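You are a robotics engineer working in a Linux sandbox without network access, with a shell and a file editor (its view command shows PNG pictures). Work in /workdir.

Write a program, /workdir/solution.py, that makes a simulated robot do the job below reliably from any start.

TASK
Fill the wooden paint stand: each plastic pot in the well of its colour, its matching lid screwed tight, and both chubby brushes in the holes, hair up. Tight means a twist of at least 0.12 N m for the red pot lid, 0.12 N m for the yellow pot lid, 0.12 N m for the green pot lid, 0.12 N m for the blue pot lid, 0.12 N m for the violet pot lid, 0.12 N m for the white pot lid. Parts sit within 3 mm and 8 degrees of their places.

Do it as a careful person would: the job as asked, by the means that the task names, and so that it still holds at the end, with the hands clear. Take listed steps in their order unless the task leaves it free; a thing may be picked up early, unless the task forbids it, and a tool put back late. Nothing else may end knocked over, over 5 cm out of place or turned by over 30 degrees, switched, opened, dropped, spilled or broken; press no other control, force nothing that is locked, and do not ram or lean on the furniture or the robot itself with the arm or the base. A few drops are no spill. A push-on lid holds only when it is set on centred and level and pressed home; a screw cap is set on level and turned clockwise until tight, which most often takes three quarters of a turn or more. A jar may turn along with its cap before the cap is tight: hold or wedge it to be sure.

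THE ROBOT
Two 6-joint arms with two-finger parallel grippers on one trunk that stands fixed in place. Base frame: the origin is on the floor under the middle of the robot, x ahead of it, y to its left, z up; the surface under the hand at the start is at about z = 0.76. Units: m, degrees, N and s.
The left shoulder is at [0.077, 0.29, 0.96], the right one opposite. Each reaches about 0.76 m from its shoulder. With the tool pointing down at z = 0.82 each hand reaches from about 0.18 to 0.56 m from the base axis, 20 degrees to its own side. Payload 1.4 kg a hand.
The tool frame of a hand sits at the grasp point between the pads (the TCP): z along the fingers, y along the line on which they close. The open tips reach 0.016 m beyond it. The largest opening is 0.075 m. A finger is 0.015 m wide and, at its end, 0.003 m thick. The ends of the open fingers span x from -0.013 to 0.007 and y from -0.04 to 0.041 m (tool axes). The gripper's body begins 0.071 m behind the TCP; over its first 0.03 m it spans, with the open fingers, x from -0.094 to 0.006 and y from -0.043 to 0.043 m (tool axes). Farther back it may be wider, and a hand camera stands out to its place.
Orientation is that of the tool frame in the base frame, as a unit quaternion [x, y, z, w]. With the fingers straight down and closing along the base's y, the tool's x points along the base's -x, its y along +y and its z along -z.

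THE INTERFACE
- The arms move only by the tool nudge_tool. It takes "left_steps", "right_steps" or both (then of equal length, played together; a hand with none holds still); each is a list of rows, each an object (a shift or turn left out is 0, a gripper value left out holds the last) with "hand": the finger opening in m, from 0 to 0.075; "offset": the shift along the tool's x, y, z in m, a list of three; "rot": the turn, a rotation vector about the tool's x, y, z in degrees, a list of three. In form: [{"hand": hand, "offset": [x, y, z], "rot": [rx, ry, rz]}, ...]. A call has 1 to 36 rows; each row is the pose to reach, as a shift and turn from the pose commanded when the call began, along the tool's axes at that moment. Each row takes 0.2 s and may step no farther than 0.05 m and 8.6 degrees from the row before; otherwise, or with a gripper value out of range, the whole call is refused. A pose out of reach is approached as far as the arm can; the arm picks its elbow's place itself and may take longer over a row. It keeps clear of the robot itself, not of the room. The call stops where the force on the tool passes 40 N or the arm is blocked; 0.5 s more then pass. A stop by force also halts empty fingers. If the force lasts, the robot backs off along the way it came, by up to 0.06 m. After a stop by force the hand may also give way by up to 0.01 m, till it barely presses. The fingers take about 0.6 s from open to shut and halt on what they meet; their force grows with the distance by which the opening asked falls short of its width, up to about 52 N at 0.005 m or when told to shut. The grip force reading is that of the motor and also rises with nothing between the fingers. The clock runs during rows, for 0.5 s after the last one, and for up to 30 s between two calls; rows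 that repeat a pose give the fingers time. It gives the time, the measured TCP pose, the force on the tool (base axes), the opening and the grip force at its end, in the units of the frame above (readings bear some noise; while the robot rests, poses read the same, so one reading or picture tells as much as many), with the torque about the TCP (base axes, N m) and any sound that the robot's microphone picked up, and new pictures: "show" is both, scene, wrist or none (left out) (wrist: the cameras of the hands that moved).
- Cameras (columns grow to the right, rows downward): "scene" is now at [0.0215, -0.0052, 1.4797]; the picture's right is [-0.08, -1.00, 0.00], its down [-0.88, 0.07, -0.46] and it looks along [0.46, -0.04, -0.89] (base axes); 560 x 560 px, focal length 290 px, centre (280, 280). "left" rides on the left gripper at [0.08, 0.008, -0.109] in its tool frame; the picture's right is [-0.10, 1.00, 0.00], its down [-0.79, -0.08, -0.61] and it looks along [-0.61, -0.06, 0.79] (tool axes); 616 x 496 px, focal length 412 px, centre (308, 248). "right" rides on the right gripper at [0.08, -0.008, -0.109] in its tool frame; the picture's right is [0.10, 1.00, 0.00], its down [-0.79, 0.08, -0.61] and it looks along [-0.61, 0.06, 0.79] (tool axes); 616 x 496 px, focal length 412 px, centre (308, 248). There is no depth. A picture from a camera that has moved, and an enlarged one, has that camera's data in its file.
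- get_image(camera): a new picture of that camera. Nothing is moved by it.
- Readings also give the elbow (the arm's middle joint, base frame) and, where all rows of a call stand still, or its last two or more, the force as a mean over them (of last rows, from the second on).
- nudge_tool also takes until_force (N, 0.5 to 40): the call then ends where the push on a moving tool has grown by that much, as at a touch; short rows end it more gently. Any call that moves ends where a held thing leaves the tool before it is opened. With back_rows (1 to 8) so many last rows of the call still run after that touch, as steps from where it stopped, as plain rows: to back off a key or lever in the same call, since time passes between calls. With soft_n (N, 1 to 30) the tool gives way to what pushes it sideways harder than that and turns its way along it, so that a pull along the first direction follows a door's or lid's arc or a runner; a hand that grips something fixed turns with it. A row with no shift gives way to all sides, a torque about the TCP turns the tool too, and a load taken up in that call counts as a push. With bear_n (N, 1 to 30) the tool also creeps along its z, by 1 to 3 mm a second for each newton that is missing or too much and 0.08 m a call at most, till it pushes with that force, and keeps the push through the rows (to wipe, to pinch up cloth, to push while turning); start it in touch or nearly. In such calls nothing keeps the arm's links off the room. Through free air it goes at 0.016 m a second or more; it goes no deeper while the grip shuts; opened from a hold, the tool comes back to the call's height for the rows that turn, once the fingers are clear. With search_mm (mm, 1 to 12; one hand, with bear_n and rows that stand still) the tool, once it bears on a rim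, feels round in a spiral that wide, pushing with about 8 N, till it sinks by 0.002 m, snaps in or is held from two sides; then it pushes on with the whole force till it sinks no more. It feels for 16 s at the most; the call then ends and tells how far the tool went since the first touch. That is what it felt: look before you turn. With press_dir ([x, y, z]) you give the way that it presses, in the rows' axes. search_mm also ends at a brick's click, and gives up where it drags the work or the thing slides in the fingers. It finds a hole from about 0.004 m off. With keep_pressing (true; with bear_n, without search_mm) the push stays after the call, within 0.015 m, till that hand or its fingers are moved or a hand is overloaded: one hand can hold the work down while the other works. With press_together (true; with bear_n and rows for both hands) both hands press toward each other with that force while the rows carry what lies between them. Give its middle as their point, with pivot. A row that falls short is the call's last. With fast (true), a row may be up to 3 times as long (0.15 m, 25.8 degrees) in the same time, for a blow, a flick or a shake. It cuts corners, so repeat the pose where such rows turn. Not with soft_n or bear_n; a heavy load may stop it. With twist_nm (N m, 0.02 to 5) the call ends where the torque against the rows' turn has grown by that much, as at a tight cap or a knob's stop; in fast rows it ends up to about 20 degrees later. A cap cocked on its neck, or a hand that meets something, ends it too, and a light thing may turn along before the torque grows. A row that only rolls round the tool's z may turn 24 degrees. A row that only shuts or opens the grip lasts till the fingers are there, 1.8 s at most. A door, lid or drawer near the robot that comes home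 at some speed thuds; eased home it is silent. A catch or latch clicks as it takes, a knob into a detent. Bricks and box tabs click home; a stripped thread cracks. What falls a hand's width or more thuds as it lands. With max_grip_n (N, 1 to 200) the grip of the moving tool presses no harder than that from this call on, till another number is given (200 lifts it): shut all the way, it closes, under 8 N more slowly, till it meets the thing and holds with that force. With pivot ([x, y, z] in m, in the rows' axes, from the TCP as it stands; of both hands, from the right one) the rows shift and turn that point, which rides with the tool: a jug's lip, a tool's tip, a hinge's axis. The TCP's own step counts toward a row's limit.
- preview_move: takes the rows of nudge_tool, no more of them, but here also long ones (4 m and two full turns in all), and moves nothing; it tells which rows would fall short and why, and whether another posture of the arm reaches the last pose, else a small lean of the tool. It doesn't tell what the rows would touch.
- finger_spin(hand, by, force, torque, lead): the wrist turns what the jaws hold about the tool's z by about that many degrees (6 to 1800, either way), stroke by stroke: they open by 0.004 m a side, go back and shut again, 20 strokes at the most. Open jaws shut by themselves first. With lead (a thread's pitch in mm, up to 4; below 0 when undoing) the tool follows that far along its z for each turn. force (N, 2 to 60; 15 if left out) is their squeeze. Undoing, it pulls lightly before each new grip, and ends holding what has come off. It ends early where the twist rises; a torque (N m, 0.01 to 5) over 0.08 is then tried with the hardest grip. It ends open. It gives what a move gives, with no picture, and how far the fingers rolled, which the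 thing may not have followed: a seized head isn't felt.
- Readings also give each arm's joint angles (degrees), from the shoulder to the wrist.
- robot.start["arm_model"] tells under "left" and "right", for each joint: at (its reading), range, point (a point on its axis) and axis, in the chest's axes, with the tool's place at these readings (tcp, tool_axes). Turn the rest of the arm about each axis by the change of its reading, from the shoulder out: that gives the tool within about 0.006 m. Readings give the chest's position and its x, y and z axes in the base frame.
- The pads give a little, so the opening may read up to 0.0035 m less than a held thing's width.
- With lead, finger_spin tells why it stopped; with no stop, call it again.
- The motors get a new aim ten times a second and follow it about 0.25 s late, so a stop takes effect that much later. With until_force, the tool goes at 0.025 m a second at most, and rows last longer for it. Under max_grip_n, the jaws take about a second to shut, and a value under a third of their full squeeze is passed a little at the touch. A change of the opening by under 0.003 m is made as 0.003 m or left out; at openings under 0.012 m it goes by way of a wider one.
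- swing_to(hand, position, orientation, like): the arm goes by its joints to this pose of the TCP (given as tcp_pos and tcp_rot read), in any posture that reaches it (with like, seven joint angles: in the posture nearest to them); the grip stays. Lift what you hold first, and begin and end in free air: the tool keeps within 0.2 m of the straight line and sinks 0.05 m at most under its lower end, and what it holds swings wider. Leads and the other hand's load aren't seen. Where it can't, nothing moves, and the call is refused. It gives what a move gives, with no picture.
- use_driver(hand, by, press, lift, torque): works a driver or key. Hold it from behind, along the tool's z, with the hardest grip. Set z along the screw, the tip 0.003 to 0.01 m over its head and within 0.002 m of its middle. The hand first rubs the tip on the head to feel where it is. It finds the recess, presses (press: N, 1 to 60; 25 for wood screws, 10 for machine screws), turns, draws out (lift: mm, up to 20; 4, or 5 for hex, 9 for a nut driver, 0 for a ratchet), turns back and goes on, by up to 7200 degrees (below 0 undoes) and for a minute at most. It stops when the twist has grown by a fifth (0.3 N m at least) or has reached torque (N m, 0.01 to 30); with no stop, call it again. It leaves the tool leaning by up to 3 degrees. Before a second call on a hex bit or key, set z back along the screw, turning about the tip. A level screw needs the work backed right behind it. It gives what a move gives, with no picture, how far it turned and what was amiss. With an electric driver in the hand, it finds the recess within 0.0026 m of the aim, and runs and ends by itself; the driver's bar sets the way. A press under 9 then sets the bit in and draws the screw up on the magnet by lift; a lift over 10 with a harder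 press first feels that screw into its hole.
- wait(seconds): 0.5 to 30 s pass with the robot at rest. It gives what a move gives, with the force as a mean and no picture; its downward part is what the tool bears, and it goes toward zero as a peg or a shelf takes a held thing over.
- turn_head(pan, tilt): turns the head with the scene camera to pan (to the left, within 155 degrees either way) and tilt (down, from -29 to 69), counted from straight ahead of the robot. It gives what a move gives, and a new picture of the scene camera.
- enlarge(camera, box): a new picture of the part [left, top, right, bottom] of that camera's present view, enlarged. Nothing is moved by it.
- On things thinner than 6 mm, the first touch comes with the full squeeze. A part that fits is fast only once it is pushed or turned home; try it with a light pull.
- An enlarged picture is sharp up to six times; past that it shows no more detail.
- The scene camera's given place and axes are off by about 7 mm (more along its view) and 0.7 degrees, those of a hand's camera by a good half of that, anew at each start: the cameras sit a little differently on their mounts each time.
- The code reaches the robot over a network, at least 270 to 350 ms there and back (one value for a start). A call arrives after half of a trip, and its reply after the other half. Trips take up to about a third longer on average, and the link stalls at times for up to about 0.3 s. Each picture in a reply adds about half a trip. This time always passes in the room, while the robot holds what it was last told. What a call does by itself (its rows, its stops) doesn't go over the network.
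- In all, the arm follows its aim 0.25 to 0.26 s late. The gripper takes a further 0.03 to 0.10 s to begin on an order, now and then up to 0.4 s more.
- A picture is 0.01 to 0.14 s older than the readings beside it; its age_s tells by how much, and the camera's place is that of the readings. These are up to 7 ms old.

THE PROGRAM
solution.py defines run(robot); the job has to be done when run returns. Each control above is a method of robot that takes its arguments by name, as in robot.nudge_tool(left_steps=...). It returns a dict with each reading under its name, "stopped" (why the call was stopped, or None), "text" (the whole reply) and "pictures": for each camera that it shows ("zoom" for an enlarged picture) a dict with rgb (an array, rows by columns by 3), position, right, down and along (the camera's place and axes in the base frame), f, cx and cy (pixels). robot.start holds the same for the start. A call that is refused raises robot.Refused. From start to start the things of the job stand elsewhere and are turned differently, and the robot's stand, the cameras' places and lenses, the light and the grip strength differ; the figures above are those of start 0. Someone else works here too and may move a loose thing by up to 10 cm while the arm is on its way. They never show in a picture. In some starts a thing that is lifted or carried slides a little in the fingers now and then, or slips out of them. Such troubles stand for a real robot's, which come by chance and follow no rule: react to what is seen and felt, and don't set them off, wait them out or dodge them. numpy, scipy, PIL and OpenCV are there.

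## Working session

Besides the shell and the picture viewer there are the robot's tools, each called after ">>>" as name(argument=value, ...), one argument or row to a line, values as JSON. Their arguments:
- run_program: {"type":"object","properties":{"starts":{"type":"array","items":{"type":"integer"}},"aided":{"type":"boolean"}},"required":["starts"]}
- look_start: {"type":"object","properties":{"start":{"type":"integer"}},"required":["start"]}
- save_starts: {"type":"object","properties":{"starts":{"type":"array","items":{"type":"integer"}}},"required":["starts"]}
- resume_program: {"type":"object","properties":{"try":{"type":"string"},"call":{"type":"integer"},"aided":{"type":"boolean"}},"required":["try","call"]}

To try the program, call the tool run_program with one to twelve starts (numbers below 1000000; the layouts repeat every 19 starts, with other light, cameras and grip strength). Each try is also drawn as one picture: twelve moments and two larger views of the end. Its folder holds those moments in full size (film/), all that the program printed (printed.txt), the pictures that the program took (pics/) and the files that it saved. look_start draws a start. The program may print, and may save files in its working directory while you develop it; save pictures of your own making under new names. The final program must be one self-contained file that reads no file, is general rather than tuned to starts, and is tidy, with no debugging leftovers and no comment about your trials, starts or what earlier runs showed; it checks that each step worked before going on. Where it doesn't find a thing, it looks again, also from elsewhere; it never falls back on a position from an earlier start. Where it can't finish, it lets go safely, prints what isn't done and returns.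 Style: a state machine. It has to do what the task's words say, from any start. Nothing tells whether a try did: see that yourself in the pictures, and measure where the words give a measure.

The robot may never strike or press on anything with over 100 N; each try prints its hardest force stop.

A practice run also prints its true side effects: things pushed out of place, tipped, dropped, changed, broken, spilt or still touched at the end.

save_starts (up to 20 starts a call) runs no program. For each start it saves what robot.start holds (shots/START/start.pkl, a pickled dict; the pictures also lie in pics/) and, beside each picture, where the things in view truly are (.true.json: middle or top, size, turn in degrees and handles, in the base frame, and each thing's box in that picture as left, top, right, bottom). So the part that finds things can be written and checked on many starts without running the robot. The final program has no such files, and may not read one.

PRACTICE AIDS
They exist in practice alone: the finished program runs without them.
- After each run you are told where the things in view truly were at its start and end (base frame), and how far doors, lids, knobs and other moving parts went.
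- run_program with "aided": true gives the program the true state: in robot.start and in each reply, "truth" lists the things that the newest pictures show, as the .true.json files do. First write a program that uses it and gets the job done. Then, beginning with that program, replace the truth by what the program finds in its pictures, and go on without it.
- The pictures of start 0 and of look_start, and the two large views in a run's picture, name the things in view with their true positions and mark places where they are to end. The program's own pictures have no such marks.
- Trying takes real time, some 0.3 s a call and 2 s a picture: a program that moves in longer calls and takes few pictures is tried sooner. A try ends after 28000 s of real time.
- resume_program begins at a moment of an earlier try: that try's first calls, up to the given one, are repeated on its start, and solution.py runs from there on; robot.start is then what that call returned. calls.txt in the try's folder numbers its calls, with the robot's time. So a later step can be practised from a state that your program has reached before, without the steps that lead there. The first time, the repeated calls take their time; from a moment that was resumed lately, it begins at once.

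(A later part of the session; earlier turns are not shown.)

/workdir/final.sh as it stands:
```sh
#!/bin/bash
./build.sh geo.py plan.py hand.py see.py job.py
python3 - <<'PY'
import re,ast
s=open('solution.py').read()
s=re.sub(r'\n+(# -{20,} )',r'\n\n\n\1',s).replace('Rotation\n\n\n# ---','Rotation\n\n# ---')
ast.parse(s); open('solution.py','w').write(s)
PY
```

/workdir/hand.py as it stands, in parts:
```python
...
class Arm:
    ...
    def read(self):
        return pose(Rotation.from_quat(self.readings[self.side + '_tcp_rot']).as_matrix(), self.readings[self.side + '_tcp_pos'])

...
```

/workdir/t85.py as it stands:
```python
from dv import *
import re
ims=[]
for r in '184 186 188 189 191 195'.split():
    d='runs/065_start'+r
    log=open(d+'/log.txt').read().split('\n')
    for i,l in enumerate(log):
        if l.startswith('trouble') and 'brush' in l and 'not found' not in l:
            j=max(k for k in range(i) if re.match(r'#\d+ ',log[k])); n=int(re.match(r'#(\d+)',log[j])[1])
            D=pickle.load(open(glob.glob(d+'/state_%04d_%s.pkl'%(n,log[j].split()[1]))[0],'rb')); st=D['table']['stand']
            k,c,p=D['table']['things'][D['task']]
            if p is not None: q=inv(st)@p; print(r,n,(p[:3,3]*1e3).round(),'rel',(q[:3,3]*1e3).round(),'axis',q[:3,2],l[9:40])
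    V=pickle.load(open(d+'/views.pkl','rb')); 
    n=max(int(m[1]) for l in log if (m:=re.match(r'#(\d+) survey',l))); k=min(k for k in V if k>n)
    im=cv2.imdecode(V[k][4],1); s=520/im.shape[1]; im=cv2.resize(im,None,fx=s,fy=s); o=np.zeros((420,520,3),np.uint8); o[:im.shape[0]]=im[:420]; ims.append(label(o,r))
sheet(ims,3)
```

```bash
cd /workdir && cat geo.py; cat hand.py
```

```text
"""Fills the paint stand: lids screwed tight on their pots, each pot in the well of its colour, both brushes hair up.

The stand serves as the target by which the arms and cameras are calibrated. All else is found by fitting models to pictures.
The states of Job lead each colour from stage_pot through set_lid, screw_lid, tighten_lid and seat_jar to inspect_jar, and each
brush from plant_brush to inspect_brush. A step that fails its check raises Trouble, which leads to recover and a new survey.
Poses are 4 x 4 matrices, often stacked; lengths are in metres.
"""

from collections import Counter
from copy import copy
from itertools import combinations, product

import cv2
import numpy as np
from numpy.lib.stride_tricks import sliding_window_view
from scipy.ndimage import maximum_filter
from scipy.optimize import least_squares
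from scipy.spatial import ConvexHull
from scipy.spatial.transform import Rotation

# ---------------------------------------------------------------- geometry

X, Y, Z = np.eye(3)
DOWN = np.diag([-1.0, 1.0, -1.0])


def norm(v):
    return np.linalg.norm(v, axis=-1)


def unit(v):
    return v / np.maximum(norm(v), 1e-12)[..., None]


def angle(a, b):
    return np.degrees(np.arccos(np.clip((unit(a) * unit(b)).sum(-1), -1, 1)))


def ramp(x, zero, one):
    return np.clip((x - zero) / (one - zero), 0, 1)


def turn(vector):
    """Rotation matrix, or a stack of them, for a rotation vector."""
    vector = np.asarray(vector, float)
    return Rotation.from_rotvec(vector.reshape(-1, 3)).as_matrix().reshape(vector.shape + (3,))


def pose(rotation=np.eye(3), position=(0, 0, 0)):
    rotation, position = np.asarray(rotation), np.asarray(position)
    T = np.zeros(np.broadcast_shapes(rotation.shape[:-2], position.shape[:-1]) + (4, 4))
    T[..., :3, :3], T[..., :3, 3], T[..., 3, 3] = rotation, position, 1
    return T


def shift(position):
    return pose(position=position)


def spin(degrees, axis=Z):
    return pose(turn(np.radians(degrees)[..., None] * axis))


def inv(T):
    return np.linalg.inv(T)


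def apply(T, points):
    """Points moved by a pose, or by each of a stack of poses."""
    points = np.asarray(points)
    moved = np.atleast_2d(points) @ np.swapaxes(T[..., :3, :3], -1, -2) + T[..., None, :3, 3]
    return moved if points.ndim > 1 else moved[..., 0, :]


def twist(x):
    """Pose for a shift and a rotation vector."""
    return pose(turn(x[..., 3:6]), x[..., :3])


def untwist(T):
    return np.concatenate([T[..., :3, 3], Rotation.from_matrix(T[..., :3, :3]).as_rotvec()], -1)


def along(axis, position):
    """A pose at a position whose z is the given axis."""
    axis = unit(np.asarray(axis, float))
    y = unit(np.cross(axis, np.where(np.abs(axis[..., :1]) < 0.9, X, Y)))
    return pose(np.stack([np.cross(y, axis), y, axis], -1), position)


def aligned(T, goal):
    """The goal, spun about its z so as to differ least from T."""
    R = goal[:3, :3].T @ T[:3, :3]
    return goal @ spin(np.degrees(np.arctan2(R[1, 0] - R[0, 1], R[0, 0] + R[1, 1])))


def line(A, B, step):
    """Poses on the straight way from A to B, at most a step apart."""
    way = untwist(inv(A) @ B)
    count = int(max(norm(way[:3]) / step, np.degrees(norm(way[3:])) / min(7, 500 * step))) + 1
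    return A @ twist(np.linspace(0, 1, count + 1)[1:, None] * way)


def box(low, high):
    return np.array(list(product(*zip(low, high))))


def circle(radius, height=0.0, count=48):
    a = np.arange(count) * 2 * np.pi / count
    return np.stack([radius * np.cos(a), radius * np.sin(a), height + 0 * a], -1)


def directions(tilts, step):
    """Axes at these tilts from upright, about a step in degrees apart."""
    return np.vstack([circle(np.sin(tilt), np.cos(tilt), max(1, round(360 / step * np.sin(tilt)))) for tilt in np.radians(tilts)])


# ---------------------------------------------------------------- arm model

SHOULDER_OUT, UPPER_ARM, FOREARM, WRIST = 0.02, 0.264, 0.2523, 0.0739
FOREARM_BEND = np.radians(13.76)
WRIST_TO_TCP = np.array([0.044, 0, 0.1664])
JOINT_LOW = np.radians([-130, -80, 28, -87, -81, -117])
JOINT_HIGH = np.radians([130, 115, 170, 87, 81, 117])


def links(q):
    """Elbow, wrist and tool for joint angles, seen from the arm's root."""
    yaw = turn(q[..., :1] * Z)
    pitches = np.cumsum(q[..., 1:4], -1) - [0, FOREARM_BEND, 0]
    upper, fore, hand = (yaw @ turn(pitches[..., i, None] * Y) for i in range(3))
    elbow = SHOULDER_OUT * yaw[..., 0] + UPPER_ARM * upper[..., 2]
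    wrist = elbow + FOREARM * fore[..., 2]
    tool = hand @ turn(q[..., 4:5] * X) @ turn(q[..., 5:] * Z)
    return elbow, wrist, pose(tool, wrist + WRIST * hand[..., 2] + tool @ WRIST_TO_TCP)


def link_frames(q):
    """Poses of the upper arm, the forearm and the wrist for joint angles, seen from the arm's root."""
    yaw, (elbow, wrist, _) = turn(q[..., :1] * Z), links(q)
    pitches = np.cumsum(q[..., 1:4], -1)
    joints = SHOULDER_OUT * yaw[..., 0], elbow, wrist
    return [pose(yaw @ turn(pitches[..., i, None] * Y), joint) for i, joint in enumerate(joints)]


def joint_angles(T):
    """Joint angles for a tool pose seen from the arm's root; the elbow is up, and stretches no farther than it may."""
    centre = T[..., :3, 3] - T[..., :3, :3] @ WRIST_TO_TCP
    yaw = np.arctan2(centre[..., 1], centre[..., 0])
    R = turn(-yaw[..., None] * Z) @ T[..., :3, :3]
    pitch = np.arctan2(R[..., 0, 2], R[..., 2, 2]) % (2 * np.pi)
    side = -np.arcsin(np.clip(R[..., 1, 2], -1, 1))
    roll = np.arctan2(R[..., 1, 0], R[..., 1, 1])
    out = norm(centre[..., :2]) - SHOULDER_OUT - WRIST * np.sin(pitch)
    up = centre[..., 2] - WRIST * np.cos(pitch)
    bend = np.arccos(np.clip((out**2 + up**2 - UPPER_ARM**2 - FOREARM**2) / (2 * UPPER_ARM * FOREARM), -1, 1))
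    bend = np.maximum(bend, JOINT_LOW[2] - FOREARM_BEND)
    lift = np.arctan2(out, up) - np.arctan2(FOREARM * np.sin(bend), UPPER_ARM + FOREARM * np.cos(bend))
    elbow = bend + FOREARM_BEND
    return np.stack([yaw, lift, elbow, pitch - lift - elbow, side, roll], -1)


class ArmModel:
    """Where the tool truly is for a reading: root, joint, sag and camera-mount errors, learnt from pictures."""

    MEAN = np.r_[np.zeros(12), np.radians([0.03, 0.05, 0.4, 0.4]), np.zeros(6)]
    SPREAD = np.r_[[0.01] * 3, np.radians([1, 1, 1, 0.7, 1.2, 1.5, 2.5, 2.5, 2.5]),
                   np.radians([0.05, 0.15, 0.3, 0.4]), [0.004] * 3, np.radians([0.35] * 3)]

    def __init__(self, root, mount):
        self.root, self.nominal_mount = shift(root), mount
        self.errors = self.MEAN

    @property
    def mount(self):
        return self.nominal_mount @ twist(self.errors[16:])

    def bend(self, q):
        """How far the joints truly stand from their readings."""
        elbow, wrist, tool = links(q)
        hand = apply(tool, [-0.04, 0, -0.11])
        radial = turn(q[..., :1] * Z)[..., 0]
        e, w, h = ((p * radial).sum(-1) for p in (elbow, wrist, hand))
        sideways = -np.cross(radial, hand)[..., 2] * np.cos(q[..., 1:4].sum(-1))
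        load = [0 * e, 11 * e + 13 * w + 11 * h, 13 * (w - e) + 11 * (h - e), 11 * (h - w), 7 * sideways, 0 * e]
        return self.errors[6:12] + np.stack(load, -1) * np.r_[0, self.errors[12:16], 0]

    def joints_read(self, read):
        return joint_angles(inv(self.root) @ read)

    def read(self, q):
        return self.root @ links(q)[2]

    def true(self, q):
        return self.root @ twist(self.errors[:6]) @ links(q + self.bend(q))[2]

    def frames(self, true):
        """The true poses of the links when the tool has this true pose."""
        root = self.root @ twist(self.errors[:6])
        return [root @ frame for frame in link_frames(joint_angles(inv(root) @ true))]

    def joints(self, true):
        """The joint readings at which the tool has this true pose."""
        q = joint_angles(inv(self.root @ twist(self.errors[:6])) @ true)
        return q - self.bend(q - self.errors[6:12])

    def margin(self, true):
        """Degrees to the nearest joint limit, leaving the sag aside."""
        q = joint_angles(inv(self.root @ twist(self.errors[:6])) @ true) - self.errors[6:12]
        return np.degrees(np.minimum(q - JOINT_LOW, JOINT_HIGH - q).min(-1))

    def learn(self, q, cameras):
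        """Fits the errors to true camera poses at joint readings; gives the worst miss in metres."""
        weight = 1 / np.r_[[0.0006] * 3, np.radians([0.12] * 3)]

        def misses(errors):
            self.errors = errors
            return untwist(self.nominal_mount @ inv(cameras) @ self.true(q) @ self.mount @ inv(self.nominal_mount))

        def misfit(errors):
            return np.r_[(misses(errors) * weight).ravel(), (errors - self.MEAN) / self.SPREAD]

        best = least_squares(misfit, self.errors, x_scale=self.SPREAD, loss='soft_l1', f_scale=3, max_nfev=10).x
        return norm(misses(best)[:, :3]).max()
from plan import *

# ---------------------------------------------------------------- arms

STROKE_STEP, HELD_BACK = 6.0, 0.014
WRIST_FROM_TOOL = np.array([-0.044, 0, -0.24])
ARM_STIFFNESS, WRIST_STIFFNESS = 300, 9


class Trouble(Exception):
    """A step did not work."""


def camera_pose(picture):
    axes = np.array([picture['right'], picture['down'], picture['along']]).T
    return pose(Rotation.from_matrix(axes).as_matrix(), picture['position'])


class Arm:
    """One arm, moved in true poses of its tool."""

    def __init__(self, robot, side, readings):
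        self.robot, self.side, self.readings = robot, side, readings
        self.sign = 1 if side == 'left' else -1
        self.command = self.read
        self.model = ArmModel([0.06, 0.3 * self.sign, 0.96], inv(self.read) @ camera_pose(robot.start['pictures'][side]))
        self.rest = joint_angles(pose(DOWN, [0.27, 0, 0.04])) + np.radians([72 * self.sign, 0, 0, 0, 0, 0])
        self.lag = np.zeros(6)
        self.other = self.load = self.grip = None

    @property
    def read(self):
        return pose(Rotation.from_quat(self.readings[self.side + '_tcp_rot']).as_matrix(), self.readings[self.side + '_tcp_pos'])

    @property
    def joints(self):
        return self.model.joints_read(self.read)

    @property
    def tool(self):
        return self.model.true(self.joints)

    @property
    def aim(self):
        return self.model.true(self.model.joints_read(self.command))

    @property
    def camera(self):
        return self.tool @ self.model.mount

    @property
    def opening(self):
        return self.readings[self.side + '_grip_width']

    @property
    def torque(self):
        return np.dot(self.readings[self.side + '_moment'], self.read[:3, 2])

    @property
    def load_pose(self):
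        return self.tool @ self.grip

    @property
    def load_upright(self):
        return angle(self.load_pose[:3, 2], Z) < 8

    @property
    def holds_hair(self):
        return apply(inv(self.grip), 0.008 * Z)[2] > HAIR

    @property
    def holds_ends(self):
        return abs(self.grip[1, 2]) > 0.7

    def outline(self):
        """Points on the hand and its load, in the tool frame."""
        load = [apply(self.grip, self.load.outline())] if self.load else []
        return np.vstack([hand_outline(self.opening), *load])

    def parts(self, berth=0):
        """Corners of the convex parts of the hand and the arm."""
        return [apply(self.tool, part) for part in hand_parts(self.opening)] + link_parts(self.model.frames(self.tool), berth)

    def solids(self):
        """The hand and the arm as obstacles for the other arm."""
        return [Solid(part) for part in self.parts(BERTH)]

    def room(self, tools, obstacles, floor=TABLE, enough=0.02):
        """For each tool pose, how far the arm, the hand and its load stay from some obstacles."""
        return np.minimum(clearance(tools, self.outline(), obstacles, floor, enough),
                          link_clearance(self.model.frames(tools), obstacles, floor, enough))

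    def nudge(self, rows, end):
        """Plays rows that lead to a pose.

        A stop leaves the robot aiming at where the tool is, a row out of reach as far off as before.
        """
        lag = self.model.joints_read(self.command) - self.joints
        reply = self.robot.nudge_tool(**{self.side + '_steps': rows})
        self.readings.update(reply)
        self.command = end
        if reply['stopped'] or 'out of reach' in reply['text']:
            self.command = self.read if reply['stopped'] else self.model.read(self.joints + lag)
            raise Trouble(f"the {self.side} arm {reply['stopped'] or 'fell short'}")

    def go(self, path):
        """Goes through true poses, a row for each."""
        aims = [self.command]
        for aim in self.model.read(np.clip(self.model.joints(path), JOINT_LOW, JOINT_HIGH)):
            aims.extend(line(aims[-1], aim, 0.04))
        for first in range(1, len(aims), 24):
            part = np.array(aims[first:first + 24])
            ways = untwist(inv(self.command) @ part)
            self.nudge([{'offset': way[:3].tolist(), 'rot': np.degrees(way[3:]).tolist()} for way in ways], part[-1])

    def move(self, goal, step=0.015):
        self.go(line(self.aim, goal, step))

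    def glide(self, goal, stage=0.01):
        """Goes straight to a pose in short stages, aiming off by as much as the joints have been lagging."""
        way = line(self.tool, goal, stage / 2)
        for part in np.array_split(way, (len(way) + 1) // 2):
            lag = self.model.joints_read(self.command) - self.joints
            self.lag = 0.7 * lag + 0.3 * self.lag
            self.go(self.model.true(self.model.joints(part) + self.lag))
            due = self.model.true(self.model.joints_read(self.command) - self.lag)
            if norm((self.tool - due)[:3, 3]) > HELD_BACK:
                raise Trouble(f'something holds the {self.side} hand back')

    def press(self, depth):
        """Aims lower by a depth, slowly; the soft joints turn that into about 0.3 N a millimetre."""
        self.move(shift(-depth * Z) @ self.aim, 0.0025)

    def bear(self, aim, forces):
        """Aims off from a pose by as much as the arm and the wrist give way when the load bears with each of some forces."""
        wrist = apply(aim, WRIST_FROM_TOOL)
        bends = turn(np.cross(self.load_pose[:3, 3] - wrist, forces) / WRIST_STIFFNESS)
        self.go(pose(bends, wrist + forces / ARM_STIFFNESS) @ shift(-wrist) @ aim)

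    def within_reach(self, tool):
        """A tool pose, leant by a few degrees if the joints would meet their limits on the last of the way to it."""
        tools = tool @ along(directions(range(0, 9, 2), 2), np.zeros(3))
        margins = self.model.margin(tools[:, None] @ shift([0 * Z, -0.02 * Z])).min(1)
        return tools[(np.minimum(margins, 2) - norm(self.model.joints(tools) - self.model.joints(tool))).argmax()]

    def way_to(self, goal, obstacles, spare=0):
        """The lowest way to a pose that clears the obstacles well; else the best one, or None if that has not so much to spare."""
        outline, start = self.outline(), self.aim
        ends = np.array([start, goal])
        drawn_in = shift(0.1 * unit((self.model.root - ends)[:, :3, 3] * [1, 1, 0])) @ ends

        def gaps(poses):
            return self.room(np.r_[poses, shift(-0.008 * Z) @ poses], obstacles).reshape(2, -1).min(0)

        def reached(poses):
            return np.clip(self.model.joints(poses), JOINT_LOW, JOINT_HIGH)

        def way(turns, height):
            def raised(T):
                return shift(np.maximum(0, height - apply(T, outline)[..., 2].min(-1))[..., None] * Z) @ T

            first, last = raised(turns)
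            a, b = reached(first), reached(last)
            across = self.model.true(np.linspace(a, b, int(np.degrees(np.abs(b - a).max()) / 4) + 2))
            return self.model.true(reached(np.vstack([line(start, first, 0.02), raised(across), line(last, goal, 0.02)])))

        at_start, at_goal = gaps(ends)
        wanted = min(0.012, at_start - 0.001, at_goal - 0.001)
        heights = [TABLE] * int(norm(goal[:3, 3] - start[:3, 3]) < 0.08) + [0.825, 0.86, 0.9, 0.94, 0.98]
        tried = []
        for turns, height in product((ends, ends @ shift(-APPROACH * Z), drawn_in), heights):
            path = way(turns, height)
            tried.append((gaps(path).min(), path))
            if tried[-1][0] >= wanted:
                break
        gap, path = max(tried, key=lambda entry: entry[0])
        return path if gap > min(spare, at_start, max(at_goal, -0.002)) - 0.004 else None

    def travel(self, path):
        if path is None:
            raise Trouble(f'the {self.side} arm finds no free way')
        self.go(path)
        miss = untwist(inv(self.command) @ self.read)
        if norm(miss[:3]) > 0.03 or norm(miss[3:]) > 0.12:
            self.command = self.read
            raise Trouble(f'the {self.side} arm has not arrived')

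    def stroke(self, place, grasp, obstacles):
        """The longest run of clockwise spins of a place through which the hand can keep a grasp."""
        spins = spin(-np.arange(0, 720, STROKE_STEP))
        tools = place @ spins @ grasp
        outline, as_read = hand_outline(0.053), self.model.read(self.model.joints(tools))
        gaps = np.minimum(clearance(tools, outline, obstacles), clearance(as_read, outline, [TRUNK], 0))
        runs = np.split(spins, np.flatnonzero((self.model.margin(tools) < 5) | (gaps < 0.004)))
        return max((run[1:] for run in runs), key=len)

    def way_to_rest(self, obstacles, spare=0):
        return [] if np.abs(self.joints - self.rest).max() < 0.1 else self.way_to(self.model.true(self.rest), obstacles, spare)

    def park(self, obstacles):
        path = self.way_to_rest(obstacles, -np.inf)
        if len(path):
            self.travel(path)

    def shy_off(self, obstacles):
        """Moves a little way to where there is the most room, if the other arm is close."""
        if self.room(self.tool[None], self.other.solids(), 0)[0] < 0.015:
            ways = shift(np.array([0.02, 0.04])[:, None, None] * directions([0, 45, 90], 45)) @ self.aim
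            rooms = np.mean([self.room(tools, obstacles, enough=0.06) for tools in ways], 0)
            self.move(ways[1, (rooms - (self.model.margin(ways[1]) < 0)).argmax()])

    def settle(self):
        self.readings.update(self.robot.wait(seconds=0.5))

    def set_opening(self, opening):
        self.nudge([{'hand': opening}] * 2, self.command)

    def fits(self, thing):
        radius, low, high = SIZES[thing.kind]
        width = high - low + 0.002 if self.holds_ends else 2 * radius
        return 0.72 * width - 0.001 < self.opening < width + 0.002

    def check_grip(self, thing):
        if not self.fits(thing):
            raise Trouble(f'the {self.side} hand, {1000 * self.opening:.0f} mm open, does not hold the {thing}')

    def shut_on(self, thing):
        """Grips a thing, which the pads centre and square up between them."""
        self.set_opening(0)
        self.grip = seen = inv(self.tool) @ thing.pose
        self.check_grip(thing)
        if thing.kind == 'brush' and self.opening < HAIR_WIDTH:
            raise Trouble(f'the {self.side} hand has met the hair of the {thing}')
        self.load, self.grip = thing, along(seen[:3, 2] * (Y if self.holds_ends else X + Z), seen[:3, 3] * (X + Z))

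    def release(self):
        """Opens the hand and draws it back."""
        thing, self.load = self.load, None
        thing.pose = self.load_pose
        self.withdraw(thing.opening)

    def withdraw(self, opening):
        self.set_opening(opening)
        self.move(self.aim @ shift(-APPROACH * Z), 0.01)
```

```bash
cd /workdir && cat plan.py; python3 t85.py
```

```text
from geo import *

# ---------------------------------------------------------------- the things, in the frame that the stand sets

TABLE, BOARD, ON_RESTS, STAND_TOP = 0.76, 0.768, 0.784, 0.788
STAND_HALF = np.array([0.075, 0.125])
WELLS = {'red': (0.045, 0.087), 'green': (0.045, 0.022), 'violet': (0.045, -0.043),
         'yellow': (-0.026, 0.087), 'blue': (-0.026, 0.022), 'white': (-0.026, -0.043)}
HOLES = [(0.04, -0.1), (-0.03, -0.1)]
WELL_DEPTH, HOLE_DEPTH = 0.013, 0.022

# Radius and ends along the axis, which points to the mouth, the lid's top or the hair. A jar is a pot with its lid.
SIZES = {'pot': (0.018, -0.019, 0.019), 'lid': (0.0185, -0.006, 0.006),
         'jar': (0.0185, -0.019, 0.021), 'brush': (0.006, -0.078, 0.078)}
FERRULE, HAIR, HAIR_WIDTH = 0.041, 0.056, 0.0095


class Thing:
    def __init__(self, kind, colour, place):
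        self.kind, self.colour, self.pose = kind, colour, place

    def __str__(self):
        return f'{self.colour} {self.kind}'

    @property
    def radius(self):
        return SIZES[self.kind][0]

    @property
    def opening(self):
        """How wide the fingers open for it."""
        return 2 * self.radius + 0.016

    @property
    def mark(self):
        """The point by which it is spotted."""
        return apply(self.pose, FERRULE * Z * (self.kind == 'brush'))

    def outline(self):
        """Points on its surface, in its own frame."""
        radius, low, high = SIZES[self.kind]
        return np.vstack([circle(radius, z, 8) for z in np.linspace(low, high, int((high - low) / 0.015) + 2)])

    def spots(self):
        """A few points all over it, that a view of it should show."""
        spine = np.linspace(*SIZES[self.kind][1:], 8)[1:-1, None] * Z
        return apply(self.pose, spine) + self.radius * directions([0, 90, 180], 90)

    def bottom(self):
        return apply(self.pose, self.outline())[:, 2].min()

    def distance(self, points):
        radius, low, high = SIZES[self.kind]
        p = apply(inv(self.pose), points)
        return np.maximum(norm(p[..., :2]) - radius, np.abs(p[..., 2] - (low + high) / 2) - (high - low) / 2)

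    def overlaps(self, other):
        return any(a.distance(apply(b.pose, 0.6 * b.outline())).min() < 0 for a, b in ((self, other), (other, self)))


class Solid:
    """A convex obstacle given by its corners."""

    def __init__(self, corners):
        self.corners = corners
        self.planes = np.unique(ConvexHull(corners).equations.round(6), axis=0)

    def distance(self, points):
        return (points @ self.planes[:, :3].T + self.planes[:, 3]).max(-1)


TRUNK = Solid(box((-0.2, -0.45, 0.7), (0.168, 0.45, 0.89)))


def hand_parts(opening):
    """Corners of the convex parts of a hand in its tool frame, the fingers first."""
    def section(side, z, back, thickness):
        return [(x, side * (opening / 2 + y), z) for x in (back, 0.006) for y in (0, thickness)]

    levels = [(0.016, -0.006, 0.003), (-0.02, -0.041, 0.009), (-0.071, -0.097, 0.028)]
    fingers = [np.array(section(side, *a) + section(side, *b)) for a, b in zip(levels, levels[1:]) for side in (1, -1)]
    return fingers + [box((-0.097, -0.045, -0.105), (0.008, 0.045, -0.071)),
                      box((-0.08, -0.036, -0.21), (-0.008, 0.036, -0.105)),
                      box((0.008, -0.014, -0.125), (0.07, 0.014, -0.1)),
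                      box((0.07, -0.022, -0.136), (0.104, 0.022, -0.1))]


def filled(corners, step):
    """Points on and in a convex part."""
    return np.vstack([np.linspace(a, b, int(norm(a - b) / step) + 2) for a, b in combinations(corners, 2)])


def hand_outline(opening):
    """Points on and in a hand, in its tool frame."""
    points = np.vstack([filled(part, 0.014) for part in hand_parts(opening)])
    corners = np.vstack(hand_parts(opening))
    return np.vstack([corners, points[np.unique(np.round(points / 0.014), axis=0, return_index=True)[1]]])


def clearance(tools, outline, obstacles, floor=TABLE, enough=0.02):
    """For each tool pose, how far the outline stays from the floor and the obstacles."""
    gap = np.minimum((tools[:, 2, :3] @ outline.T).min(1) + tools[:, 2, 3] - floor, enough)
    free = np.flatnonzero(gap > 0)
    points = apply(tools[free], outline).reshape(-1, 3)
    owner = np.repeat(free, len(outline))
    hulls = [o.corners if isinstance(o, Solid) else apply(o.pose, o.outline()) for o in obstacles]
    low = points[:, 2] < max([hull[:, 2].max() for hull in hulls], default=0) + enough
    points, owner = points[low], owner[low]
    for obstacle, hull in zip(obstacles, hulls):
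        near = ((points > hull.min(0) - enough) & (points < hull.max(0) + enough)).all(1)
        np.minimum.at(gap, owner[near], obstacle.distance(points[near]))
    return gap


def in_sight(points, eyes, obstacles):
    """For each eye and point, 0 to 1: whether no obstacle is in between."""
    rays = points + np.linspace(0.1, 0.9, 17)[:, None, None, None] * (eyes[:, None] - points)
    gaps = np.min([obstacle.distance(rays.reshape(-1, 3)) for obstacle in obstacles], 0)
    return ramp(gaps, 0, 0.008).reshape(rays.shape[:-1]).min(0)


# Middle lines of the upper arm, the cranked forearm and the wrist with its motor, each in its link's frame.
BONES = [np.array(bone) for bone in ([(0, 0, 0.05), (0, 0, UPPER_ARM)], [(0, 0, 0), (-0.06, 0, 0), (-0.06, 0, 0.245)],
                                     [(0, 0, 0), (0, 0, WRIST), (-0.06, 0, WRIST)])]
LINK_RADIUS, BERTH = 0.048, 0.018


def link_parts(frames, berth=0):
    """Corners of the convex parts of an arm, with a berth around them."""
    ball = (LINK_RADIUS + berth) * directions([0, 45, 90, 135, 180], 45)
    return [apply(frame, np.r_[a + ball, b + ball]) for frame, bone in zip(frames, BONES) for a, b in zip(bone, bone[1:])]


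def link_clearance(frames, obstacles, floor=TABLE, enough=0.02):
    """For each posture of an arm, how far its links stay from the floor and the obstacles."""
    lines = [np.linspace(bone[:-1], bone[1:], 8).reshape(-1, 3) for bone in BONES]
    gaps = [clearance(frame, points, obstacles, floor, enough + LINK_RADIUS) for frame, points in zip(frames, lines)]
    return np.min(gaps, 0) - LINK_RADIUS


# ---------------------------------------------------------------- grasps

APPROACH, HOVER = 0.06, 0.045
CAMERA_FROM_TOOL = np.array([0.08, 0, -0.109])
SPINS = spin(np.arange(0, 360, 10.0))


def make_grasps(kind, places):
    """Tool poses in a thing's frame, up to a spin about its axis, and their merits.

    They lean every way from the axis, at places given as (height on the axis, distance ahead of the TCP, merit).
    Round things are best taken along their axis, a brush so that the hand's camera does not see it end on.
    As a last resort, a pot or a jar is pinched by its ends.
    """
    tools, merits = [], []
    palm = [Solid(part) for part in hand_parts(0)[4:]]
    outline = Thing(kind, None, None).outline()
    for lean, (height, ahead, merit) in product(np.arange(-180, 180, 7.5), places):
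        tool = pose(DOWN, height * Z) @ spin(lean, Y) @ shift(-ahead * Z)
        if min(part.distance(apply(inv(tool), outline)).min() for part in palm) > 0.008:
            tools.append(tool)
            end_on = ramp(abs(unit(apply(tool, CAMERA_FROM_TOOL - APPROACH * Z))[2]), 0.85, 0.95)
            merits.append(merit - (0.6 * end_on if kind == 'brush' else 0.3 * abs(np.sin(np.radians(lean)))))
    if kind in ('pot', 'jar'):
        tools.extend(spin(np.array([90.0, -90]), X) @ shift(-0.008 * Z))
        merits.extend([-20, -20])
    return np.array(tools), np.array(merits)


GRASPS = {
    'pot': make_grasps('pot', [(-0.008, 0.008, -0.1), (-0.002, 0.008, 0)]),
    'lid': make_grasps('lid', [(h, 0.01, -30 * abs(h - 0.002)) for h in (-0.002, 0, 0.002, 0.004)]),
    'jar': make_grasps('jar', [(-0.008, 0.008, -0.1), (0.015, 0.009, 0)]),
    'brush': make_grasps('brush', [(h, a, -20 * abs(a - 0.006) - 5 * abs(h))
                                   for h, a in [*product((-0.04, -0.02, 0, 0.042), (0.006, 0.012)), (-0.064, 0.012)]]),
}


def rate(model, tools, opening, obstacles, floor):
    """Merit of working at each tool pose: room at the joints and around the hand; -inf where there is none."""
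    shape, tools = tools.shape[:-2], tools.reshape(-1, 4, 4)
    merits = np.full(len(tools), -np.inf)
    keep = np.flatnonzero(model.margin(tools) > 2)
    back = tools[keep] @ shift(-APPROACH * Z)
    margin = np.min([model.margin(T) for T in (tools[keep], back, shift(HOVER * Z) @ tools[keep])], 0)
    keep, back, margin = keep[margin > 2], back[margin > 2], margin[margin > 2]
    outline = hand_outline(opening)
    gap = clearance(tools[keep], outline, [], floor)
    keep, back, margin = keep[gap > 0], back[gap > 0], margin[gap > 0]
    tips = outline[:, 2] > 0.008
    gap = np.min([clearance(T, outline[~tips], obstacles, floor) for T in (tools[keep], back)], 0)
    tip_gap = clearance(tools[keep], outline[tips], obstacles, floor - 0.002)
    merit = ramp(margin, 0, 12) + ramp(gap, 0, 0.008) + 0.5 * ramp(tip_gap, 0, 0.004)
    link_gap = np.min([link_clearance(model.frames(T), obstacles, floor) for T in (tools[keep], back)], 0)
    merits[keep] = np.where((gap > 0.002) & (tip_gap > 0.001) & (link_gap > 0.005), merit, -np.inf)
    return merits.reshape(shape)
184 1733 [450.  34. 774.] rel [  9. 133. -14.] axis [-0.06  0.99 -0.12] the chubby brush is not seen wh
184 1754 [816. -86. 774.] rel [376.  13. -14.] axis [ 0.23  0.97 -0.01] no hand can get at the chubby b
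184 1765 [856. -72. 774.] rel [416.  28. -14.] axis [-0.81 -0.58  0.01] no hand can get at the chubby b
184 1912 [446.  22. 769.] rel [  6. 121. -19.] axis [-0.26  0.96 -0.07] no hand can get at the chubby b
184 1937 [452.  31. 768.] rel [ 11. 130. -20.] axis [-0.36  0.93 -0.06] the chubby brush is not seen wh
184 1950 [ 540. -224.  766.] rel [  99. -124.  -22.] axis [ 0.92 -0.39 -0.01] no hand can get at the chubby b
186 1311 [792. -76. 767.] rel [370. -30. -21.] axis [0.46 0.88 0.03] no hand can get at the chubby b
186 1322 [796.  -6. 766.] rel [376.  40. -22.] axis [ 0.41 -0.91  0.  ] no hand can get at the chubby b
186 1405 [632.  97. 767.] rel [212. 145. -21.] axis [-0.19  0.98  0.03] the chubby brush is not seen wh
186 1438 [459.  72. 768.] rel [ 39. 121. -20.] axis [ 1.   -0.05 -0.06] no hand can get at the chubby b
186 1491 [791. -76. 767.] rel [370. -30. -21.] axis [0.47 0.88 0.03] no hand can get at the chubby b
186 1502 [797.  -6. 766.] rel [376.  39. -22.] axis [ 0.41 -0.91 -0.  ] no hand can get at the chubby b
186 1523 [626. 111. 770.] rel [206. 158. -18.] axis [-0.25  0.96  0.1 ] the left hand, 0 mm open, does 
186 1562 [631.  93. 768.] rel [211. 140. -20.] axis [-0.2   0.98  0.04] the chubby brush is not seen wh
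188 1733 [ 204. -430.  775.] rel [-203. -436.  -13.] axis [ 0.01  1.   -0.03] the chubby brush is not seen wh
188 1745 [201. 439. 774.] rel [-202.  433.  -14.] axis [ 0. -1. -0.] the chubby brush is not seen wh
188 1765 [783.  50. 766.] rel [379.  41. -22.] axis [ 0.36 -0.93  0.01] no hand can get at the chubby b
188 1776 [775.   1. 775.] rel [370.  -8. -13.] axis [ 0.32 -0.95  0.02] no hand can get at the chubby b
188 1818 [ 204. -429.  774.] rel [-203. -435.  -14.] axis [ 0.01  1.   -0.01] the right hand, 0 mm open, does
188 1839 [ 204. -429.  774.] rel [-203. -435.  -14.] axis [ 0.01  1.   -0.01] the chubby brush is not seen wh
188 1859 [201. 439. 774.] rel [-202.  433.  -14.] axis [ 0.   -1.   -0.01] the chubby brush is not seen wh
188 1879 [783.  50. 774.] rel [378.  41. -14.] axis [ 0.2  -0.98 -0.01] no hand can get at the chubby b
189 1465 [877. -36. 774.] rel [374.  15. -14.] axis [0.24 0.97 0.01] no hand can get at the chubby b
189 1667 [877. -36. 774.] rel [374.  14. -14.] axis [0.24 0.97 0.01] no hand can get at the chubby b
189 1717 [879.  -8. 775.] rel [376.  42. -13.] axis [ 0.22 -0.98 -0.02] no hand can get at the chubby b
191 1251 [841. -80. 774.] rel [375.  14. -14.] axis [0.23 0.97 0.01] no hand can get at the chubby b
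191 1262 [ 591. -228.  768.] rel [ 124. -135.  -20.] axis [ 0.92 -0.38 -0.06] the chubby brush is not seen wh
191 1281 [ 595. -230.  767.] rel [ 128. -136.  -21.] axis [ 0.93 -0.38 -0.03] no hand can get at the chubby b
191 1332 [ 591. -228.  769.] rel [ 124. -135.  -19.] axis [ 0.92 -0.38 -0.06] the chubby brush is not seen wh
191 1351 [842. -80. 774.] rel [375.  14. -14.] axis [0.23 0.97 0.  ] no hand can get at the chubby b
195 1452 [ 456. -210.  766.] rel [  86. -107.  -22.] axis [ 0.73 -0.68  0.01] no hand can get at the chubby b
195 1463 [744. -86. 774.] rel [376.  13. -14.] axis [ 0.22  0.98 -0.01] the chubby brush is not seen wh
195 1512 [ 383. -234.  767.] rel [  13. -129.  -21.] axis [ 1.    0.01 -0.01] no hand can get at the chubby b
195 1552 [ 192. -519.  768.] rel [-182. -411.  -20.] axis [ 0.02  1.   -0.07] the chubby brush is not seen wh
195 1604 [ 456. -210.  766.] rel [  86. -107.  -22.] axis [ 0.73 -0.68  0.01] no hand can get at the chubby b
195 1615 [744. -86. 774.] rel [376.  13. -14.] axis [ 0.22  0.98 -0.01] the chubby brush is not seen wh
195 1658 [ 516. -199.  767.] rel [146. -96. -21.] axis [ 1.    0.03 -0.02] no hand can get at the chubby b
195 1699 [ 192. -518.  768.] rel [-182. -411.  -20.] axis [ 0.02  1.   -0.07] the chubby brush is not seen wh
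```

View /workdir/v/a.png

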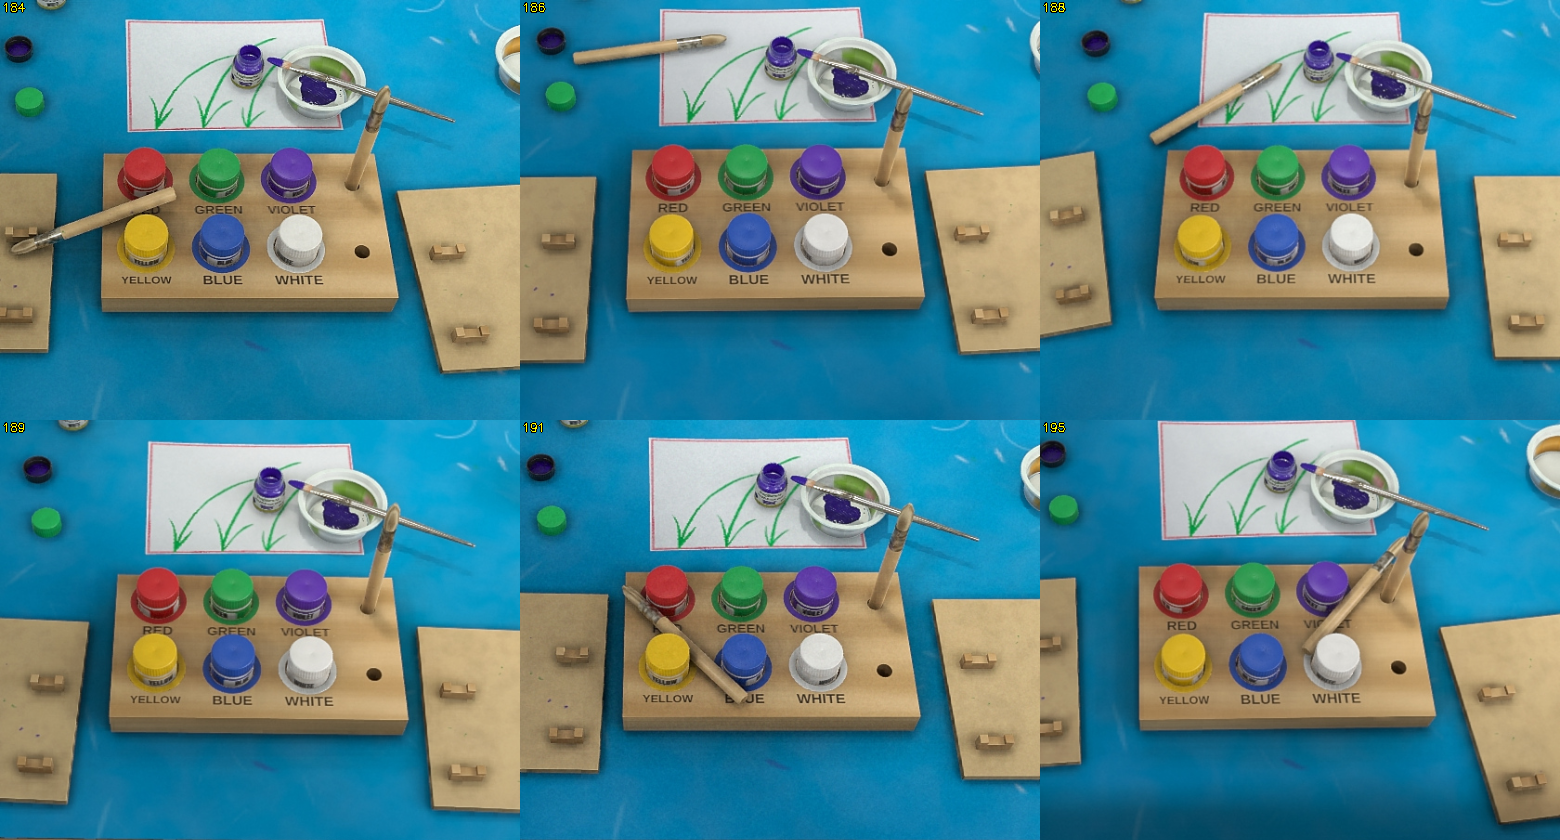

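```bash
cd /workdir && ./mk.sh "STOP=lambda J,n:sum(J.troubles.values())>16" "FORCE=24" && (time OMP_NUM_THREADS=1 timeout 500 python3 dry.py 061_start177 2>&1 | tail -8); ./final.sh && python3 -c "import ast;ast.parse(open('solution.py').read())" && diff solution.py old/v16/solution.py; mkdir -p old/v17 && cp solution.py geo.py plan.py hand.py see.py job.py old/v17/; grep -n "open(\|pickle\|truth\|import " solution.py
```

```text
061_start177 done 8 {'pick_up': 20, 'set_down': 12, 'meet': 8} worst 25 89 s
1899,1900c1899
<             goal, tried = shift(pot.pose[:3, 3] + LID_SET * Z), self.task in self.covered
<             self.covered.add(self.task)
---
>             goal = shift(pot.pose[:3, 3] + LID_SET * Z)
1904c1903
<             if tried and self.pot_hangs_on(arm):
---
>             if self.task in self.covered and self.pot_hangs_on(arm):
1911a1911
>             self.covered.add(self.task)
2049c2049
<         for drop, i in product((0.001, 0.006, 0.012, 0.02, 0.03, 0.05), np.argsort(-merits)):
---
>         for drop, i in product((0.001, 0.006, 0.012, 0.02, 0.03), np.argsort(-merits)):
9:from collections import Counter
10:from copy import copy
11:from itertools import combinations, product
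13:import cv2
14:import numpy as np
15:from numpy.lib.stride_tricks import sliding_window_view
16:from scipy.ndimage import maximum_filter
17:from scipy.optimize import least_squares
18:from scipy.spatial import ConvexHull
19:from scipy.spatial.transform import Rotation
real	1m29.821s
user	1m26.925s
sys	0m2.872s
```

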